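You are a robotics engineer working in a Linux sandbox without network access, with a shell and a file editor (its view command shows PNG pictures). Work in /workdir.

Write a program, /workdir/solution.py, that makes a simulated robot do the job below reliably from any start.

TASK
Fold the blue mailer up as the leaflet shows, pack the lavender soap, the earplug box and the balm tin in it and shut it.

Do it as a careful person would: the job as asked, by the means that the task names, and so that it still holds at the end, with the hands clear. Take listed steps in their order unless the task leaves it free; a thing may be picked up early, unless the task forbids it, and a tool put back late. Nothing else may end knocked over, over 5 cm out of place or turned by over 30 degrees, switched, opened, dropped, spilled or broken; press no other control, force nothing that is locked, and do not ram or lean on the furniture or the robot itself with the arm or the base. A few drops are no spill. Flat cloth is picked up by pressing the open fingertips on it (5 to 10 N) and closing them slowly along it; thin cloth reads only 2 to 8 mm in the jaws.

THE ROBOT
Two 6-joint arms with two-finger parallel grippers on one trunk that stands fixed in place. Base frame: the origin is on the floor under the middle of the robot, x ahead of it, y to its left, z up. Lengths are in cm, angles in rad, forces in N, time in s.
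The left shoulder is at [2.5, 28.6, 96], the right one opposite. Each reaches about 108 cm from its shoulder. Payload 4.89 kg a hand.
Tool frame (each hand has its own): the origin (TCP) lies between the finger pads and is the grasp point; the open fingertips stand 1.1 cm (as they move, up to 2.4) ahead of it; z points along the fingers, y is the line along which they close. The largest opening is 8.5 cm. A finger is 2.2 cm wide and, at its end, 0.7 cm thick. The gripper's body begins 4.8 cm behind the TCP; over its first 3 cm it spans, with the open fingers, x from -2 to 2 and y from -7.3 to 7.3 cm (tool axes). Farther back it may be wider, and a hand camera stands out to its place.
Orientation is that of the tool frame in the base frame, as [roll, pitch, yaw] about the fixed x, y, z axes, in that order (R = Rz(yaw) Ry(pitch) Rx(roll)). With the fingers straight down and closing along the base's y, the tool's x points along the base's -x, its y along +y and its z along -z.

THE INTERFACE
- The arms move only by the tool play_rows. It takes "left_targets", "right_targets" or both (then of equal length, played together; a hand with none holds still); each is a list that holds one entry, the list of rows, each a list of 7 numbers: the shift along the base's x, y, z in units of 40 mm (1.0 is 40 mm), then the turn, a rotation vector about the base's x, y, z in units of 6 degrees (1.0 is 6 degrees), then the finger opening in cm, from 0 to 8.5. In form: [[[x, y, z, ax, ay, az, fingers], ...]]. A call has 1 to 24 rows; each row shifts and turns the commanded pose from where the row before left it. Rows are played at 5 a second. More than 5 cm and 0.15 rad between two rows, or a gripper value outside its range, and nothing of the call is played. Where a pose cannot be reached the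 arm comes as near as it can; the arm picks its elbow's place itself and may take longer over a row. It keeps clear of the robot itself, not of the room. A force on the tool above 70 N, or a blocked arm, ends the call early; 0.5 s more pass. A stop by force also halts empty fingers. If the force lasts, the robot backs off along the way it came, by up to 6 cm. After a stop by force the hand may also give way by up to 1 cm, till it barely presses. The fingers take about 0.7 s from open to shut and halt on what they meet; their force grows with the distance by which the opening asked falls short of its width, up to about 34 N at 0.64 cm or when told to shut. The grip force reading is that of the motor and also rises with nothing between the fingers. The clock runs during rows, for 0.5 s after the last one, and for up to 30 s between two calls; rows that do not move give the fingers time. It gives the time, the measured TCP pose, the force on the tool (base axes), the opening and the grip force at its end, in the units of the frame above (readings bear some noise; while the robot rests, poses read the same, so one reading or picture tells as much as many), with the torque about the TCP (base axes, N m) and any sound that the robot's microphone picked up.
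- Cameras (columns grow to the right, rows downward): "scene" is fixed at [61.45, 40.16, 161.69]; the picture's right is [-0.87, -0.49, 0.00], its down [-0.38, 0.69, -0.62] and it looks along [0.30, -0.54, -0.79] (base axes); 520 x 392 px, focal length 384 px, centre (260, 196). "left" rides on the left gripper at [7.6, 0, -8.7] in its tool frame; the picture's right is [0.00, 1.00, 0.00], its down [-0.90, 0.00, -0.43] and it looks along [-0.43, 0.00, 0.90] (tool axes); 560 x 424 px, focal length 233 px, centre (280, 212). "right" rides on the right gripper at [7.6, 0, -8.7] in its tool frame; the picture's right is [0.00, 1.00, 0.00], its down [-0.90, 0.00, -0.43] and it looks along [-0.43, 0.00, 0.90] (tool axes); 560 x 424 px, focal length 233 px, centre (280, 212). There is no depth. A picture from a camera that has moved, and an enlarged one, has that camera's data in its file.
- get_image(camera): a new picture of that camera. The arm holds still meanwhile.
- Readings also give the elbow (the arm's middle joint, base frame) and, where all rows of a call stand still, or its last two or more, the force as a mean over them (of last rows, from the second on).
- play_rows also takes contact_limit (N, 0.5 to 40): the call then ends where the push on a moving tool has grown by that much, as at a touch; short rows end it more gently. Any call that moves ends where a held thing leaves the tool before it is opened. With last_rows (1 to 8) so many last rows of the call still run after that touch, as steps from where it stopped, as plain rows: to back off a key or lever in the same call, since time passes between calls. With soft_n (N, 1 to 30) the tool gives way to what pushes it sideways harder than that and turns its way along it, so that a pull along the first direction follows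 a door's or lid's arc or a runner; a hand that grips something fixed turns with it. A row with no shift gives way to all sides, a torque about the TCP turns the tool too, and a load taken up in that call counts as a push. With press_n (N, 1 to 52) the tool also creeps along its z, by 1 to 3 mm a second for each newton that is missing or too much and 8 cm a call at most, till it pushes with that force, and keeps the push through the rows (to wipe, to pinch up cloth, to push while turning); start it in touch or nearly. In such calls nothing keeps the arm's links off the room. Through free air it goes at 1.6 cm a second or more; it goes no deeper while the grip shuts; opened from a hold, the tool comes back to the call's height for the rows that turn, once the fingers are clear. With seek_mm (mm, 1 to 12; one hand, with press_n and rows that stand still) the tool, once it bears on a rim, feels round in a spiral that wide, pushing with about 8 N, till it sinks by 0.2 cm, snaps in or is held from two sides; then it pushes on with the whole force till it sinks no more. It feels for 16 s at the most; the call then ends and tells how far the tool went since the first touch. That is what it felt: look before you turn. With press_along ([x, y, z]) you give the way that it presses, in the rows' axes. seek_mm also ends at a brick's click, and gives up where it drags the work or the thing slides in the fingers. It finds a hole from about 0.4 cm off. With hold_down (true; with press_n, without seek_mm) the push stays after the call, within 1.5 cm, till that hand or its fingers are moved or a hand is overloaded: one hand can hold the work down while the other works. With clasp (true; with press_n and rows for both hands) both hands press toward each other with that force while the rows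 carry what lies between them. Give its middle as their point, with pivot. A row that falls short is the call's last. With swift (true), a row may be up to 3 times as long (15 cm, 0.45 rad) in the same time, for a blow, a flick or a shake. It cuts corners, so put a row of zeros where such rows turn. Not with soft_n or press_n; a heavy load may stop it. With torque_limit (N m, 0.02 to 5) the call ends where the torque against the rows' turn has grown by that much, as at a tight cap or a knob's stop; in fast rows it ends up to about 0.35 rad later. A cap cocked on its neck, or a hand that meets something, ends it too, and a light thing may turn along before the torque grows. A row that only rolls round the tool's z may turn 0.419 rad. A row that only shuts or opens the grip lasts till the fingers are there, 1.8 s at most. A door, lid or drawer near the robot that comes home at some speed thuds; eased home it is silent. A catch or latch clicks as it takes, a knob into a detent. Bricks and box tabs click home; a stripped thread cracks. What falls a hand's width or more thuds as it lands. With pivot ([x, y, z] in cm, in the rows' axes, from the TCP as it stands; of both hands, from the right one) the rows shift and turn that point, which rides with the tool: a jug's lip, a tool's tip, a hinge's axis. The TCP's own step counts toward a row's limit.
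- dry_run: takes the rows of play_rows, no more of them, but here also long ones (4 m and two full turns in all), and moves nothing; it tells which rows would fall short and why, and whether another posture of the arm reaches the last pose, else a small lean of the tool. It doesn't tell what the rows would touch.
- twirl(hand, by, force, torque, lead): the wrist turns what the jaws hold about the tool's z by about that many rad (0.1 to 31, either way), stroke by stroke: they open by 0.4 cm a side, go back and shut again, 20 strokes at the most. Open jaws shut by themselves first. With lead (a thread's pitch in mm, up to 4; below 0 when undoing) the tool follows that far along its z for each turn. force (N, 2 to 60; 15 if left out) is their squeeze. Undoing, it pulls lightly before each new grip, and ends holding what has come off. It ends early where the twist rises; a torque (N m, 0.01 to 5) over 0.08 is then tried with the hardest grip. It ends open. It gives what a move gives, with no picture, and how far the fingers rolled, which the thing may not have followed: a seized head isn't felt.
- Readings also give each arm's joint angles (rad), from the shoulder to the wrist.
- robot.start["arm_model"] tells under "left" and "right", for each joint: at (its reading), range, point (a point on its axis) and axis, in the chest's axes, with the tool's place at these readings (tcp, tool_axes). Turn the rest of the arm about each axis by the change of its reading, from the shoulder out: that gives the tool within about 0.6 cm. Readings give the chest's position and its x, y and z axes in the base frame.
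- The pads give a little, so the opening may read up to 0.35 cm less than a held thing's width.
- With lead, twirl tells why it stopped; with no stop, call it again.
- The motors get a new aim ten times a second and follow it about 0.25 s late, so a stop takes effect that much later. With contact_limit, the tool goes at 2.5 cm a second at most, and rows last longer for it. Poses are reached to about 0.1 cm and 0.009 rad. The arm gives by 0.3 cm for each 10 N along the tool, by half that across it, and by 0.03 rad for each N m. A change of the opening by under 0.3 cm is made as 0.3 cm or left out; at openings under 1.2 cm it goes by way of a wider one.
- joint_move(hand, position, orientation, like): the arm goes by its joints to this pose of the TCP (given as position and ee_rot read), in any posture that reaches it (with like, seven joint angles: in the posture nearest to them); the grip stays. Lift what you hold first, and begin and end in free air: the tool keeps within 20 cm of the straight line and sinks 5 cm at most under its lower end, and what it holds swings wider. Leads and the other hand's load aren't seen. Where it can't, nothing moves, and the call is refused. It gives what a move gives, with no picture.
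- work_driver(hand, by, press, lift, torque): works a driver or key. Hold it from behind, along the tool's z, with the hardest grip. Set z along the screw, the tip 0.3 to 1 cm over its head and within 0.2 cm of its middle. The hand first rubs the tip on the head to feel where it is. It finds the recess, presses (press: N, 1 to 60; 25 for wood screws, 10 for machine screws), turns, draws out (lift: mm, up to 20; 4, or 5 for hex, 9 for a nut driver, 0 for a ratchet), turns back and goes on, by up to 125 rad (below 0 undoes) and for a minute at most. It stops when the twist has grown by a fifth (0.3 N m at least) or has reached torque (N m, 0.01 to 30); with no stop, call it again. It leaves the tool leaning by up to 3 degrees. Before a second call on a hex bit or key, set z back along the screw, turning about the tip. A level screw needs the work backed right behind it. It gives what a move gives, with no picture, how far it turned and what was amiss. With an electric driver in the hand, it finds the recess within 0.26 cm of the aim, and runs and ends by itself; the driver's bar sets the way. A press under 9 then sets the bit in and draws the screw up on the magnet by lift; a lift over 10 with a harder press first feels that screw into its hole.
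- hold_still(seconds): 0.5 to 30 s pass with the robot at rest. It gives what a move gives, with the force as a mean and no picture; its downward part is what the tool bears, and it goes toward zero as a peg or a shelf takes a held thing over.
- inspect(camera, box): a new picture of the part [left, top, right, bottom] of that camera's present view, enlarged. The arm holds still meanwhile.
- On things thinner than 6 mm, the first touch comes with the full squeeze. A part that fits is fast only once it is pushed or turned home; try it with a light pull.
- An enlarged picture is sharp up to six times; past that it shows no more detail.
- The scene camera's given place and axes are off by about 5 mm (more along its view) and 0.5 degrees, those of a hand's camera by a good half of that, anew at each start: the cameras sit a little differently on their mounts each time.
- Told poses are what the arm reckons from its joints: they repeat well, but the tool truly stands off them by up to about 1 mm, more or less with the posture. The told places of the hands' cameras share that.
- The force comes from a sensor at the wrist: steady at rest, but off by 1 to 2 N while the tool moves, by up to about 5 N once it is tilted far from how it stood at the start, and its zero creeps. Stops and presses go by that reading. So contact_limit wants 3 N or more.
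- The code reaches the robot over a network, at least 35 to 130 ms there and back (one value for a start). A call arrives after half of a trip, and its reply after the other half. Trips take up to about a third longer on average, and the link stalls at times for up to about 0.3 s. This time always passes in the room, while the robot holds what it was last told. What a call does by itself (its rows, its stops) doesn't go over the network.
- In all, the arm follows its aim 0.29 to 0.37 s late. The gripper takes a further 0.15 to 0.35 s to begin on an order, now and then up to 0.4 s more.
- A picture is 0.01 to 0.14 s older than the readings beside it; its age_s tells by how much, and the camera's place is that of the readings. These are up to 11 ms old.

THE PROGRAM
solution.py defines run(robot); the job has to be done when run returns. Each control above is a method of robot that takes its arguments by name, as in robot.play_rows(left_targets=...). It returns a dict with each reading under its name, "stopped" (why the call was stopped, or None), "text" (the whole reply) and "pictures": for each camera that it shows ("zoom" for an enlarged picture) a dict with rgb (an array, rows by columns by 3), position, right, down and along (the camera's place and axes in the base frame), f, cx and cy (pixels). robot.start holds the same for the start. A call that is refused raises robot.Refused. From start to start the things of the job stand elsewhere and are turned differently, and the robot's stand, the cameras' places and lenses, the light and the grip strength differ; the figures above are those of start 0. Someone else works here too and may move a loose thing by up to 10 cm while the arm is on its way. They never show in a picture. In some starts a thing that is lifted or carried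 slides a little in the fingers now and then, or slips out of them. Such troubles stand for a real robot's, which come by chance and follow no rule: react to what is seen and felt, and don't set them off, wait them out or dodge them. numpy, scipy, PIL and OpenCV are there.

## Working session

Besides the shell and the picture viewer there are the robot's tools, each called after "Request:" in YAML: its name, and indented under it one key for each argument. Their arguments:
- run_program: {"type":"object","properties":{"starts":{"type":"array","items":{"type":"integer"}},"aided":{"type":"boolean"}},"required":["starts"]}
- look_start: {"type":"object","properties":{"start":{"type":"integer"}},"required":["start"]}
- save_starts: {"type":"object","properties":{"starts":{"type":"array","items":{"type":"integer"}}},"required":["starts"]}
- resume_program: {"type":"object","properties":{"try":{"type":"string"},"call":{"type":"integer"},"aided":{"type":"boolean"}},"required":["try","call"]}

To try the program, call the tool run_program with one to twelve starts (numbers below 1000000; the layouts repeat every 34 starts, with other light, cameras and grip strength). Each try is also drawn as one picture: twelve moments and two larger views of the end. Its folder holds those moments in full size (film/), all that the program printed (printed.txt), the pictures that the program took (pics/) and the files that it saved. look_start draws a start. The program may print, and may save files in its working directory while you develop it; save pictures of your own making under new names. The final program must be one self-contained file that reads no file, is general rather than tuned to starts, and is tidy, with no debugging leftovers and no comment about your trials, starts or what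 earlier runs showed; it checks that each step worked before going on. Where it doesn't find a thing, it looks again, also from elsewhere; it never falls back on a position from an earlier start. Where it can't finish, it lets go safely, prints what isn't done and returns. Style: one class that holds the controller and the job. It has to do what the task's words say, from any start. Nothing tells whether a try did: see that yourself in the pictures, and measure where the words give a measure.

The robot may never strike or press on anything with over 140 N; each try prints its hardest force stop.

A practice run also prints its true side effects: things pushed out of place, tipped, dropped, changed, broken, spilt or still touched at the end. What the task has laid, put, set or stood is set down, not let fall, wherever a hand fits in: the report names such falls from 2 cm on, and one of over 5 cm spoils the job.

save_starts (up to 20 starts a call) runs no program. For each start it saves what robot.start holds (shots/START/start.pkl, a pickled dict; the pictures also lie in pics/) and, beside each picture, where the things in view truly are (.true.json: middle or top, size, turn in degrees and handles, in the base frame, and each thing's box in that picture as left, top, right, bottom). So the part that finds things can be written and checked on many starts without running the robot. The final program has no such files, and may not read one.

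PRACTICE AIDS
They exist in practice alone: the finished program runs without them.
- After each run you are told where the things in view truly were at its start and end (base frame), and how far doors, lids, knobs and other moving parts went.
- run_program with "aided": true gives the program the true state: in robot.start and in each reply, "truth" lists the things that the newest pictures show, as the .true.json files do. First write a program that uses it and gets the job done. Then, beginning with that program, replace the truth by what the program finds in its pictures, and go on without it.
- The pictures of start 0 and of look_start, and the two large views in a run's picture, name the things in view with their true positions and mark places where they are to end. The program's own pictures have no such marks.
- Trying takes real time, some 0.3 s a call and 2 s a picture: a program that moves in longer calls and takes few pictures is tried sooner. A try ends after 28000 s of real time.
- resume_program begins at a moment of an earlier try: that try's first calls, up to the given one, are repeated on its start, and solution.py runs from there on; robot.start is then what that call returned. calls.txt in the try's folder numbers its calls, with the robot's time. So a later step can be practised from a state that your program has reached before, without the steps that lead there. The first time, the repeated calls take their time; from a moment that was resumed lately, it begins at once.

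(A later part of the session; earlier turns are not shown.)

View /workdir/view/a.png

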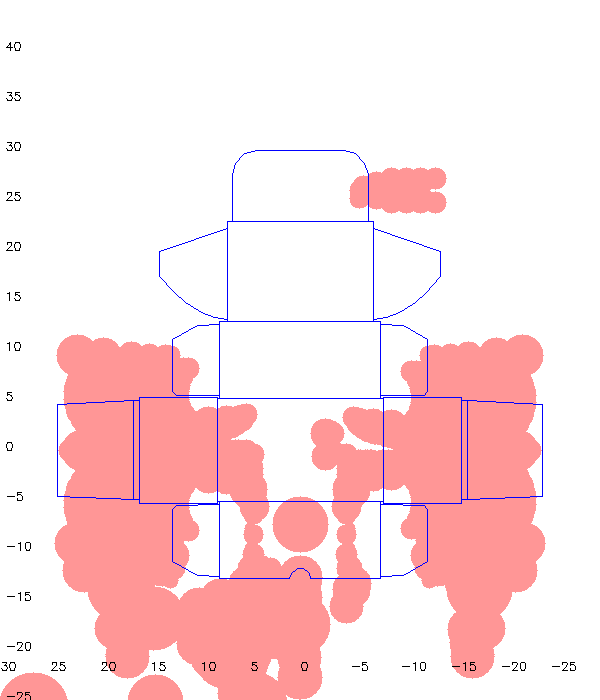

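```bash
cd /workdir && wc -l dev/src/* dev/*.py
```

```text
   234 dev/src/a_head.py
   149 dev/src/b_control.py
   199 dev/src/c_sight.py
   505 dev/src/d_job.py
    25 dev/fake.py
    30 dev/fake2.py
   112 dev/lib.py
    86 dev/lib2.py
    19 dev/mosaic.py
    32 dev/off.py
    49 dev/reach.py
    18 dev/sheet.py
     7 dev/shots.py
   180 dev/steps.py
   180 dev/steps_v1.py
    10 dev/t.py
    15 dev/util.py
    34 dev/wrap.py
  1884 total
```

```bash
cd /workdir && cat dev/src/a_head.py dev/src/b_control.py
```

```text
"""Folds the blue mailer, packs the soap, the earplug box and the balm tin in it and shuts it.

Lengths are in cm, angles in degrees. The mailer's frame has its origin on the table under the middle
of the base: u runs from the front wall to the back wall, v to the left, z up. A hand's pose is
(position of the TCP, rotation, opening) in the robot's base frame.

The blank is folded with its front overhanging the table's edge, where a finger can get under the card.
The card springs back, so each crease is bent well past the angle at which it is to stay.
"""
import itertools

import cv2
import numpy as np
from scipy.optimize import least_squares
from scipy.spatial.transform import Rotation

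SIDE = {"left": 1, "right": -1}
OTHER = {"left": "right", "right": "left"}
UP = np.array([0.0, 0.0, 1.0])
FINGERS_DOWN = np.diag([-1.0, 1.0, -1.0])
OPEN = 8.5

TABLE_HEIGHT = 74.0
CARD = 0.3
FOLDING_INSET = 3.1  # of the base's middle from the table's edge
PACKING_INSET = 8.0
MAT_RADIUS = 7.3  # a disc this wide round each of the goods covers its mat

# In the order of packing. Each has a white label on top, in a border of its own hue that is as much
# greener than grey as its tint tells.
GOODS = {
    "lavender soap": {"size": (7.0, 4.8, 1.8), "label": (6.1, 4.0), "round": False, "hue": 270, "tint": -0.25},
    "earplug box": {"size": (5.6, 3.6, 1.7), "label": (4.9, 2.95), "round": False, "hue": 28, "tint": 0.02},
    "balm tin": {"size": (4.3, 4.3, 1.7), "label": (3.45, 3.45), "round": True, "hue": 130, "tint": 0.22},
}


def blank_panels():
    """Gives each panel of the flat blank: its parent, a point on its crease, the way out and its outline."""
    def whole(half):
        return half + [(u, -v) for u, v in reversed(half)]

    def strip(near, far, half_near, half_far):
        return [(-half_near, near), (half_near, near), (half_far, far), (-half_far, far)]

    ear = [(5.45, 8.05), (12.6, 8.05), (12.5, 10.3), (11.1, 12.75), (5.9, 12.75), (5.5, 12.4)]
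    wing = [(13.1, 7.3), (22.2, 7.3), (19.85, 14.05), (17.4, 14.05), (15.8, 12.6), (14.8, 11.5), (13.8, 9.9),
            (13.3, 8.6)]
    panels = {
        "base": (None, (0, 0), (1, 0), whole([(-5.15, 8.3), (5.15, 8.3)])),
        "front wall": ("base", (-5.15, 0), (-1, 0),
                       whole([(-11.85, 0.3), (-12.3, 0.9), (-12.85, 1.05), (-12.85, 8.05), (-5.15, 8.05)])),
        "back wall": ("base", (5.15, 0), (1, 0), whole([(5.15, 8.05), (12.9, 8.05)])),
        "lid": ("back wall", (12.9, 0), (1, 0), whole([(12.9, 7.3), (22.85, 7.3)])),
        "flap": ("lid", (22.85, 0), (1, 0),
                 whole([(22.85, 6.8), (27.6, 6.8), (28.7, 6.47), (29.62, 5.55), (29.95, 4.4)])),
    }
    for side, k in SIDE.items():
        for name, parent, crease, outline in [
            ("front ear", "front wall", 8.05, [(-u, v) for u, v in ear]),
            ("back ear", "back wall", 8.05, ear),
            ("wing", "lid", 7.3, wing),
            ("outer wall", "base", 8.3, strip(8.3, 16.1, 5.3, 5.3)),
            ("wall top", f"{side} outer wall", 16.1, strip(16.1, 16.7, 4.95, 4.95)),
            ("inner wall", f"{side} wall top", 16.7, strip(16.7, 24.25, 4.95, 4.6)),
        ]:
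            panels[f"{side} {name}"] = (parent, (0, k * crease), (0, k), [(u, k * v) for u, v in outline])
    return panels


PANELS = blank_panels()


def blank_samples():
    """Gives the corners, points along the rims and points within the faces, as rows (panel, u, v, ...).

    A rim's row also holds the way out of its panel."""
    corners, rims, faces = [], [], []
    for index, (_, _, _, outline) in enumerate(PANELS.values()):
        outline = np.float32(outline)
        sense = np.sign(cv2.contourArea(outline, oriented=True))
        corners += [(index, *corner) for corner in outline]
        for a, b in zip(outline, np.roll(outline, -1, axis=0)):
            length = np.linalg.norm(b - a)
            out = sense * np.array([b[1] - a[1], a[0] - b[0]]) / length
            count = int(length / 0.7)
            rims += [(index, *(a + (b - a) * (i + 0.5) / count), *out) for i in range(count)]
        grid = [np.arange(low + 0.8, high, 2.0) for low, high in zip(outline.min(0), outline.max(0))]
        faces += [(index, u, v) for u, v in itertools.product(*grid)
                  if cv2.pointPolygonTest(outline, (float(u), float(v)), False) > 0]
    return np.array(corners), np.array(rims), np.array(faces)


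CORNERS, RIMS, FACES = blank_samples()


def vec(*values):
    return np.array(values, float)


def unit(vector):
    return np.asarray(vector, float) / np.linalg.norm(vector)


def sind(angle):
    return np.sin(np.radians(angle))


def cosd(angle):
    return np.cos(np.radians(angle))


def wrap(angle, period=360):
    return (angle + period / 2) % period - period / 2


def span(start, end, count):
    """Gives even steps from start, which is left out, to end."""
    return np.linspace(start, end, count + 1)[1:]


def turned(rotation_vector):
    return Rotation.from_rotvec(rotation_vector, degrees=True).as_matrix()


def turn_between(before, after):
    return Rotation.from_matrix(after @ before.T).as_rotvec(degrees=True)


def orient(lean=(0, 0), yaw=0):
    """Gives the rotation of a hand whose body leans toward +x and +y; at yaw 0 its camera faces the robot."""
    return turned([-lean[1], lean[0], 0]) @ turned(yaw * UP) @ FINGERS_DOWN


def lean_and_yaw(rotation):
    body = -rotation[:, 2]
    level = max(np.hypot(body[0], body[1]), 1e-9)
    lean = body[:2] / level * np.degrees(np.arctan2(level, body[2]))
    rest = orient(lean).T @ rotation
    return lean, -np.degrees(np.arctan2(rest[1, 0], rest[0, 0]))


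def finger_reach(opening):
    """Gives how far the fingertips stand ahead of the TCP."""
    return np.sqrt(5.75 ** 2 - (opening / 2 - 0.57) ** 2) - 3.32


def arm_posture(hand, position, rotation):
    """Gives the places of the arm's joints for a pose, the yaw that they add up to and whether the pose is in easy reach."""
    k = SIDE[hand]
    shoulder, z = vec(6, 42 * k, 96), rotation[:, 2]
    wrist = position - 24.2 * z
    x, y, _ = wrist - shoulder
    heading = np.degrees(np.arctan2(y, x) + np.arcsin(13.4 * k / np.hypot(x, y)))
    ahead, across = vec(cosd(heading), sind(heading), 0), vec(-sind(heading), cosd(heading), 0)
    link = unit(np.cross(z, across))
    knuckle = wrist - 10 * link
    out, up = (knuckle - shoulder) @ ahead, knuckle[2] - shoulder[2]
    bend = np.arccos(np.clip((out ** 2 + up ** 2 - 42.5 ** 2 - 39.2 ** 2) / (2 * 42.5 * 39.2), -1, 1))
    lift = np.arctan2(out, up) - np.arctan2(39.2 * np.sin(bend), 42.5 + 39.2 * np.cos(bend))
    elbow = shoulder + 42.5 * (np.sin(lift) * ahead + np.cos(lift) * UP)
    roll = np.degrees(np.arctan2(-rotation[:, 0] @ np.cross(z, link), -rotation[:, 0] @ link))
    easy = np.hypot(out, up) < 81.4 and bend < 2.66 and knuckle[0] > 22.5 and abs(z @ across) < 0.97 and abs(roll) < 172
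    joints = [wrist, knuckle, knuckle + 13.4 * k * across, elbow]
    return {"joints": joints, "yaw": heading - roll, "easy": easy}


def arm_spheres(hand, pose):
    """Gives rows (x, y, z, radius) that cover the fingers (the first ten), the hand and the forearm."""
    position, rotation, opening = pose
    tip, half = finger_reach(opening), opening / 2
    finger = [(half + 0.4, tip - 0.9, 1.1), (half + 0.7, tip - 2.6, 1.3), (half + 1.2, tip - 4.5, 1.7),
              (3 + half / 2, -4.2, 2), (4.6, -6.3, 2.2)]
    body = [(0, -8.5, 4), (0, -12, 4.4), (0, -16, 4.4), (0, -20, 4.8), (8, -9.2, 2.2), (5, -11, 1.5), (-4.5, -10.5, 2.2)]
    spheres = np.array([(0, k * y, z, r) for k in (1, -1) for y, z, r in finger] + [(x, 0, z, r) for x, z, r in body])
    spheres[:, :3] = position + spheres[:, :3] @ rotation.T
    joints = arm_posture(hand, position, rotation)["joints"]
    links = [(*(a + (b - a) * i / count), 5 if i else 5.8)
             for a, b, count in zip(joints, joints[1:], (2, 2, 7)) for i in range(count)]
    return np.vstack([spheres, links])


def project(picture, points):
    """Gives the columns and rows at which points show in a picture."""
    local = (points - picture["position"]) @ picture["axes"]
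    depth = np.maximum(local[..., 2:], 1e-3)
    return picture["f"] * local[..., :2] / depth + picture["centre"]


def on_level(picture, pixels, z):
    """Gives the x and y at which pixels' rays meet a level plane."""
    rays = np.c_[(pixels - picture["centre"]) / picture["f"], np.ones(len(pixels))] @ picture["axes"].T
    return picture["position"][:2] + rays[:, :2] * (z - picture["position"][2]) / np.minimum(rays[:, 2:], -1e-3)


def sample(image, pixels, outside=0.0):
    """Gives an image's values at an array (m, n, 2) of places between its pixels."""
    pixels = np.float32(np.clip(pixels, -1e4, 1e4))
    return cv2.remap(image, pixels[..., 0], pixels[..., 1], cv2.INTER_LINEAR, borderValue=outside)


def panel_frames(place, table, angles):
    """Gives the rotations and shifts that take each panel from the flat blank to the base frame."""
    frames = {None: (turned(place[2] * UP), vec(place[0], place[1], table + CARD / 2))}
    for (name, (parent, crease, out, _)), angle in zip(PANELS.items(), angles):
        rotation, shift = frames[parent]
        crease, out = vec(*crease, 0), vec(*out, 0)
        along = vec(out[1], -out[0], 0)
        fold = (np.outer(along, along) + np.outer(cosd(angle) * out + sind(angle) * UP, out)
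                + np.outer(cosd(angle) * UP - sind(angle) * out, UP))
        frames[name] = (rotation @ fold, shift + rotation @ (crease - fold @ crease))
    return tuple(np.array([frames[name][i] for name in PANELS]) for i in (0, 1))


def panel_points(frames, samples, eye):
    """Gives where rows (panel, u, v) lie, each on the face of its panel that is turned to the eye."""
    rotations, shifts = (part[samples[:, 0].astype(int)] for part in frames)
    points = shifts + rotations[:, :, 0] * samples[:, 1:2] + rotations[:, :, 1] * samples[:, 2:3]
    normals = rotations[:, :, 2]
    return points + normals * CARD / 2 * np.sign(np.sum((eye - points) * normals, axis=1, keepdims=True))


def silhouette(picture, frames):
    mask = np.zeros(picture["card"].shape, np.float32)
    points = panel_points(frames, CORNERS, picture["position"])
    ahead = (points - picture["position"]) @ picture["axes"][:, 2] > 1
    pixels = project(picture, points)
    for index in range(len(PANELS)):
        own = CORNERS[:, 0] == index
        if ahead[own].all():
            cv2.fillPoly(mask, [np.int32(pixels[own] * 8)], 1.0, shift=3)
    return mask


class MailerJob:
    """Holds the arms' controller, what is known of the table and the mailer, and the steps of the job.

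    A step that finds something amiss raises RuntimeError."""

    def __init__(self, robot):
        self.robot = robot
        self.reading = dict(robot.start)
        self.aim = {hand: self.pose(hand) for hand in SIDE}
        self.mounts = {hand: np.zeros(6) for hand in SIDE}  # each camera's shift and turn on its mount
        self.table = TABLE_HEIGHT
        self.edge = 0.0
        self.place = np.zeros(3)  # the mailer's x, y and turn
        self.angles = dict.fromkeys(PANELS, 0.0)
        self.goods = {}  # x, y, top and yaw of those that were seen on the table
        self.packed = []
        self.locked = set()

    # ----- Control -----

    def call(self, control, **arguments):
        reply = getattr(self.robot, control)(**arguments)
        self.reading.update(reply)
        return reply

    def wait(self, seconds):
        self.call("hold_still", seconds=seconds)

    def pose(self, hand):
        rotation = Rotation.from_euler("xyz", self.reading[f"{hand}_ee_rot"]).as_matrix()
        return vec(*self.reading[f"{hand}_position"]), rotation, float(np.clip(self.width(hand), 0, OPEN))

    def width(self, hand):
        return self.reading[f"{hand}_gripper_width"]

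    def press(self, hand):
        """Gives the force with which the hand bears down."""
        return self.reading[f"{hand}_ft_force"][2]

    def tips(self, point, lean=(0, 0), yaw=0, opening=0, face=None, rim=None, rotation=None, place=None):
        """Gives the pose that has the middle of the fingertips at a point of the mailer's frame.

        With face, a normal, the fingers are shifted along it till they just touch the plane through the
        point; rim, a direction and a distance, tells where that plane ends."""
        rotation = orient(lean, yaw) if rotation is None else rotation
        point = vec(*point)
        if face is not None:
            back = np.arange(0, 5.01 if rim else 0.7, 0.1)
            half = opening / 2 + np.interp(back, [0, 0.55, 0.6, 3, 5], [0.75, 0.75, 1.4, 1.45, 3.2])
            hull = np.vstack([np.c_[0 * back + x, k * half, -back] for x in (-1.1, 1.1) for k in (-1, 1)]) @ rotation.T
            if rim:
                hull = hull[hull @ rim[0] <= rim[1]]
            point = point - unit(face) * (hull @ unit(face)).min()
        x, y, turn = self.place if place is None else place
        axes = turned(turn * UP)
        tip = vec(x, y, self.table) + axes @ point
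        return tip - axes @ rotation[:, 2] * finger_reach(opening), axes @ rotation, opening

    def inner_pad(self, hand, point, lean, opening):
        """Gives the pose in which the finger nearer to the mailer's middle has its pad's end at the point."""
        rotation = orient(lean)
        return self.tips(vec(*point) + SIDE[hand] * rotation[:, 1] * opening / 2, lean, opening=opening)

    def rows_through(self, paths, step):
        """Cuts the hands' paths into poses a row apart, with yaws that keep the wrists inside their range."""
        def coordinates(hand, pose):
            lean, yaw = lean_and_yaw(pose[1])
            about = arm_posture(hand, *pose[:2])["yaw"]
            return np.r_[pose[0], lean, about + wrap(yaw - about)]

        rows = [{hand: self.aim[hand] for hand in paths}]
        for index in range(max(map(len, paths.values()))):
            goals = {hand: path[min(index, len(path) - 1)] for hand, path in paths.items()}
            legs = {hand: (coordinates(hand, rows[-1][hand]), coordinates(hand, goals[hand])) for hand in paths}
            count = 1
            for a, b in legs.values():
                turn = np.linalg.norm(turn_between(orient(a[3:5], a[5]), orient(*np.split(a + (b - a) / 10, [3, 5])[1:])))
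                count = max(count, int(np.ceil(max(np.linalg.norm((b - a)[:3]) / step, 10 * turn / 7.3) - 1e-6)))
            for share in span(0, 1, count):
                between = {hand: a + (b - a) * share for hand, (a, b) in legs.items()}
                rows.append({hand: (c[:3], orient(c[3:5], c[5]), goals[hand][2]) for hand, c in between.items()})
        return rows

    def check_clear(self, poses):
        """Refuses poses that are out of reach, or bring an arm against the table or the other arm."""
        spheres = {hand: arm_spheres(hand, pose) for hand, pose in {**self.aim, **poses}.items()}
        for hand, pose in poses.items():
            x, _, z, radius = spheres[hand][13:].T
            if not arm_posture(hand, *pose[:2])["easy"]:
                raise RuntimeError(f"the {hand} arm can't reach there")
            if np.min(np.hypot(np.maximum(self.edge - x, 0), np.maximum(z - self.table, 0)) - radius) < 1:
                raise RuntimeError(f"the {hand} arm would meet the table")
        left, right = spheres["left"][:, None], spheres["right"][None]
        if np.min(np.linalg.norm((left - right)[..., :3], axis=2) - (left + right)[..., 3]) < -0.5:
            raise RuntimeError("the arms would meet")

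    def move(self, paths, step=4.5, touch=None):
        """Takes each hand in paths through its list of poses, by at most step a row; gives the replies' text.

        With touch the move ends where the push has grown by that force."""
        rows = self.rows_through(paths, step)
        for poses in rows[1:]:
            self.check_clear(poses)
        text = ""
        for first in range(0, len(rows) - 1, 24):
            part = rows[first:first + 25]
            arguments = {"contact_limit": touch} if touch else {}
            for hand in paths:
                arguments[f"{hand}_targets"] = [[
                    np.r_[(b[hand][0] - a[hand][0]) / 4, turn_between(a[hand][1], b[hand][1]) / 6, b[hand][2]].tolist()
                    for a, b in zip(part, part[1:])]]
            reply = self.call("play_rows", **arguments)
            text += reply["text"]
            self.aim.update(part[-1])
            if reply["stopped"] or "out of reach" in reply["text"]:
                self.aim.update({hand: (*self.pose(hand)[:2], self.aim[hand][2]) for hand in paths})
                if "left the tool" in str(reply["stopped"]) or (touch and reply["stopped"]):
                    break
                raise RuntimeError(f"a move ended early: {reply['stopped'] or 'out of reach'}")
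        return text

    def push(self, hand, path, step=1.0, limit=12):
        """Pushes card along a path and gives up where it jams."""
        self.move({hand: path}, step, touch=limit)
        if self.reading["stopped"]:
            raise RuntimeError("the card jams")

    def grip(self, hand, opening):
        """Opens or shuts the fingers where they are; gives their width."""
        self.move({hand: [(*self.aim[hand][:2], opening)] * 5})
        return self.width(hand)

    def lookout(self, hand):
        """Gives a pose beside and above the mailer from which the hand's camera sees all of it."""
        k = SIDE[hand]
        return self.tips((-2, k * 26, 24), (0, k * 55), k * 90, place=(*self.place[:2], 0))

    def withdraw(self):
        """Frees both hands of the card, backs them out along their fingers and takes them to their lookouts."""
        for hand in SIDE:
            position, rotation, width = self.pose(hand)
            if np.linalg.norm(position - self.lookout(hand)[0]) > 1:
                opening = min(OPEN, width + 1.5) if width > 0.15 else 0
                self.grip(hand, opening)
                position, rotation, _ = self.aim[hand]
                back = position - 8 * rotation[:, 2]
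                self.move({hand: [(back, rotation, opening), (vec(*back[:2], self.table + 24), rotation, opening)]}, 2)
                self.move({hand: [self.lookout(hand)]})
```

```bash
cd /workdir && cat dev/src/c_sight.py
```

```text
    # ----- Sight -----

    def picture(self, camera):
        """Takes a picture and marks its pixels: 1 for blue card, -1 for other things, 0 where an arm is."""
        shot = self.call("get_image", camera=camera)["pictures"][camera]
        rgb = np.float32(shot["rgb"])
        axes = np.column_stack([shot["right"], shot["down"], shot["along"]])
        told = {"camera": camera, "told": (vec(*shot["position"]), axes), "rgb": rgb, "f": shot["f"],
                "centre": vec(shot["cx"], shot["cy"]) - 0.5}
        picture = self.mounted(told, self.mounts)
        height, width = rgb.shape[:2]
        pixels = np.dstack(np.meshgrid(np.arange(1.5, width, 4), np.arange(1.5, height, 4)))
        rays = np.dstack([(pixels - picture["centre"]) / picture["f"], np.ones(pixels.shape[:2])]) @ axes.T
        rays /= np.linalg.norm(rays, axis=2, keepdims=True)
        spheres = np.vstack([arm_spheres(hand, self.pose(hand)) for hand in SIDE])
        centres, radii = spheres[:, :3] - picture["position"], 1.1 * spheres[:, 3] + 0.2
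        tangents = np.sum(centres ** 2, axis=1) - radii ** 2
        hidden = ((rays @ centres.T > np.sqrt(np.abs(tangents))) & (tangents > 10)).any(axis=2)
        picture["free"] = cv2.resize(np.float32(~hidden), (width, height), interpolation=cv2.INTER_NEAREST)
        red, _, blue = cv2.split(cv2.GaussianBlur(rgb, (0, 0), 0.7))
        picture["tint"] = blue - red
        picture["card"] = np.clip((np.log((blue + 4) / (red + 4)) - 0.33) / 0.1, -1, 1) * picture["free"]
        return picture

    def pictures_from(self, poses):
        self.move({hand: [pose] for hand, pose in poses.items()})
        return [self.picture(hand) for hand in poses]

    @staticmethod
    def mounted(picture, mounts):
        """Gives the picture with its camera's place put right for how the camera sits on its mount."""
        position, axes = picture["told"]
        mount = mounts.get(picture["camera"], np.zeros(6))
        return {**picture, "position": position + axes @ mount[:3], "axes": axes @ turned(mount[3:])}

    def search(self, pictures, reach, sweep):
        """Moves the mailer's model, by up to reach and sweep, to where most of it lies on blue card."""
        body = panel_points(panel_frames((0, 0, 0), self.table, self.angles.values()), FACES, 1000 * UP)[::2]
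        for step in (4.0, 1.5, 0.5):
            shifts = np.arange(-reach, reach + 0.01, step)
            shifts = np.array([(x, y, 0) for x in shifts for y in shifts]) + vec(*self.place[:2], 0)
            found = []
            for turn in self.place[2] + np.arange(-sweep, sweep + 0.01, 3 * step):
                points = (body @ turned(turn * UP).T)[None] + shifts[:, None]
                scores = sum(sample(picture["card"], project(picture, points)).sum(axis=1) for picture in pictures)
                found.append((scores.max(), *shifts[scores.argmax(), :2], wrap(turn)))
            self.place = vec(*max(found)[1:])
            reach, sweep = 1.5 * step, 4.5 * step

    def scan(self, pictures, name):
        """Turns one panel of the model to where it covers the most blue card and the least else."""
        def score(angle):
            frames = panel_frames(self.place, self.table, {**self.angles, name: angle}.values())
            covered = sum(np.vdot(silhouette(picture, frames), picture["card"]) for picture in pictures)
            return covered - 0.7 * abs(angle - self.angles[name])

        self.angles[name] = max([self.angles[name], *np.arange(0.0, 121, 5)], key=score)

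    @staticmethod
    def match_rims(picture, frames, reach):
        """Looks for the card's rim within reach pixels of the model's outline.

        Gives the rim samples that were found, their pixels and normals, and how many should have shown."""
        points = panel_points(frames, RIMS, picture["position"])
        rotations = frames[0][RIMS[:, 0].astype(int)]
        outward = rotations[:, :, 0] * RIMS[:, 3:4] + rotations[:, :, 1] * RIMS[:, 4:5]
        pixels = project(picture, points)
        along = project(picture, points + 0.1 * np.cross(rotations[:, :, 2], outward)) - pixels
        normals = along[:, ::-1] * (1, -1) / (np.linalg.norm(along, axis=1, keepdims=True) + 1e-9)
        normals *= np.sign(np.sum(normals * (project(picture, points + 0.1 * outward) - pixels), axis=1, keepdims=True))

        def across(image, offsets):
            return sample(image, pixels[:, None] + normals[:, None] * np.array(offsets)[:, None])

        model = silhouette(picture, frames)
        due = ((across(model, [2.5, 4.5]).max(axis=1) < 0.3) & (across(model, [-2, -3.5]).min(axis=1) > 0.7)
               & (across(picture["free"], [-4, 4]).min(axis=1) > 0.5))
        offsets = np.arange(-reach, reach + 0.01, 0.25)
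        drop = across(picture["tint"], offsets - 0.75) - across(picture["tint"], offsets + 0.75)
        rim = (across(picture["card"], offsets - 2) > 0.3) & (across(picture["card"], offsets + 2) < -0.3)
        best = np.argmax(np.where(rim, drop * (1 - 0.3 * np.abs(offsets) / reach), 0), axis=1)
        found = due & rim[np.arange(len(best)), best] & (np.abs(offsets[best]) < reach)
        return RIMS[found], (pixels + normals * offsets[best, None])[found], normals[found], due.sum()

    def fit(self, pictures, loose=(), calibrate=False):
        """Fits the mailer's place and folds, and the cameras' mounts if asked, to the card's rims.

        Gives the share of the model's outline that lies on a rim."""
        def unpack(values):
            return panel_frames(values[:3], self.table, values[3:-12]), dict(zip(SIDE, values[-12:].reshape(2, 6)))

        def state(change):
            values = start.copy()
            values[free] += change * spread[free]
            return values

        def errors(change):
            frames, mounts = unpack(state(change))
            parts = [change]
            for picture, (rims, pixels, normals, _) in zip(pictures, matches):
                view = self.mounted(picture, mounts)
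                parts.append(np.sum((project(view, panel_points(frames, rims, view["position"])) - pixels) * normals, 1))
            return np.concatenate(parts)

        start = np.r_[self.place, list(self.angles.values()), np.ravel(list(self.mounts.values()))]
        folds = [20 if name in loose else 2 if self.angles[name] else 0 for name in PANELS]
        spread = np.r_[3, 3, 10, folds, np.full(12, 0.2 if calibrate else 0)]
        free = spread > 0
        change = np.zeros(free.sum())
        for reach in (12, 6, 3, 2):
            frames, mounts = unpack(state(change))
            matches = [self.match_rims(self.mounted(picture, mounts), frames, reach) for picture in pictures]
            change = least_squares(errors, change, loss="soft_l1", f_scale=reach / 4, diff_step=None, max_nfev=8).x
        values = state(change)
        self.place, self.mounts = values[:3], unpack(values)[1]
        self.angles = dict(zip(PANELS, values[3:-12]))
        return sum(len(match[0]) for match in matches) / max(30, sum(match[3] for match in matches))

    def look(self, hands=tuple(SIDE), loose=()):
        """Finds the mailer, and the angles of the loose panels, from the lookouts of these hands."""
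        for _ in range(3):
            pictures = self.pictures_from({hand: self.lookout(hand) for hand in hands})
            expected = self.place, dict(self.angles)
            for reach in (0, 14):
                self.place, self.angles = expected[0], dict(expected[1])
                if reach:
                    self.search(pictures, reach, 40)
                for name in loose:
                    self.scan(pictures, name)
                if self.fit(pictures, loose) > 0.7:
                    return
        raise RuntimeError("the mailer isn't seen as it should be")

    def find_edge(self, pictures):
        """Finds where, going ahead, the grey floor gives way to the wooden table."""
        xs = np.arange(self.place[0] - 30, self.place[0] - 3, 0.05)
        strip = np.dstack(np.broadcast_arrays(xs[None], self.place[1] + np.arange(-25, 25, 0.5)[:, None], self.table))
        rises = []
        for picture in pictures:
            pixels = project(picture, strip)
            red, _, blue = cv2.split(sample(picture["rgb"], pixels))
            warmth = np.where(sample(picture["card"], pixels) < -0.9, np.log((red + 4) / (blue + 4)), np.nan)
            rises.append(np.nan_to_num(np.clip(warmth[:, 10:] - warmth[:, :-10], -0.5, 0.5)))
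        rise = np.vstack(rises).mean(axis=0)
        if rise.max() < 0.04:
            raise RuntimeError("the table's edge isn't seen")
        self.edge = np.average(xs[5:-5], weights=np.maximum(rise - 0.7 * rise.max(), 0))

    def find_good(self, name, pictures, top=2.6):
        """Finds one of the goods by its label or, if that is face down, by its colour.

        Gives its x, y and yaw for a top that high over the table, or None."""
        good, found = GOODS[name], [(1.0, None)]
        for picture in pictures:
            rgb = cv2.GaussianBlur(picture["rgb"], (0, 0), 0.6)
            hue, saturation, _ = cv2.split(cv2.cvtColor(rgb, cv2.COLOR_RGB2HSV))
            own = np.abs(wrap(hue - good["hue"])) < 25
            masks = [(rgb.min(axis=2) > level, good["label"]) for level in range(70, 250, 15)]
            masks += [(own & (saturation > level), good["size"][:2]) for level in (0.3, 0.45, 0.6, 0.7)]
            for mask, size in masks:
                for contour in cv2.findContours(np.uint8(mask), cv2.RETR_LIST, cv2.CHAIN_APPROX_NONE)[0]:
                    if not 25 < len(contour) < 900:
                        continue
                    pixels = contour[:, 0].astype(float)
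                    outline = cv2.convexHull(np.float32(on_level(picture, pixels, self.table + top)))
                    (x, y), sides, yaw = cv2.minAreaRect(outline)
                    misfit = np.abs(np.log((vec(max(sides), min(sides)) + 0.12) / size)).sum() / 0.35
                    if misfit > 1 or not self.edge - 3 < x < self.edge + 48:
                        continue
                    fill = cv2.contourArea(outline) / np.prod(sides)
                    solid = cv2.contourArea(contour) / max(cv2.contourArea(cv2.convexHull(contour)), 1)
                    misfit += abs(fill - (0.8 if good["round"] else 0.96)) / 0.25 + max(0, 0.9 - solid) / 0.1
                    middle = pixels.mean(axis=0)
                    within, border = (np.median(sample(rgb, (middle + scale * (pixels - middle))[None])[0], axis=0)
                                      for scale in (0.8, 1.14))
                    if size == good["label"]:
                        tint = 1 - (border[0] + border[2]) / (2 * border[1] + 1)
                        misfit += abs(np.clip(tint, -0.25, 0.22) - good["tint"]) / 0.3
                        misfit += max(0, 0.82 - within.min() / within.max()) / 0.1
                        misfit += max(0, border.min() / within.min() - 0.8) / 0.1
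                    else:
                        misfit += 0.4 + (not mask[int(middle[1]), int(middle[0])])
                    found.append((misfit, vec(x, y, wrap(yaw + 90 * (sides[1] > sides[0]), 180))))
        self.dev_found = found
        return min(found, key=lambda candidate: candidate[0])[1]

    def over_table(self, aside, x=78):
        """Gives poses from which the hands look straight down on the table, that far to the mailer's sides."""
        return {hand: self.tips((0, k * aside, 28), (-3, k * 5), place=(x, self.place[1], 0)) for hand, k in SIDE.items()}

    def hunt(self, name):
        """Looks all over the table for one of the goods."""
        for aside, x in ((33, 78), (24, 66), (45, 66), (45, 82), (24, 78)):
            seen = self.find_good(name, self.pictures_from(self.over_table(aside, x)))
            if seen is not None:
                self.goods[name] = seen
                return
        raise RuntimeError(f"the {name} isn't seen")
```

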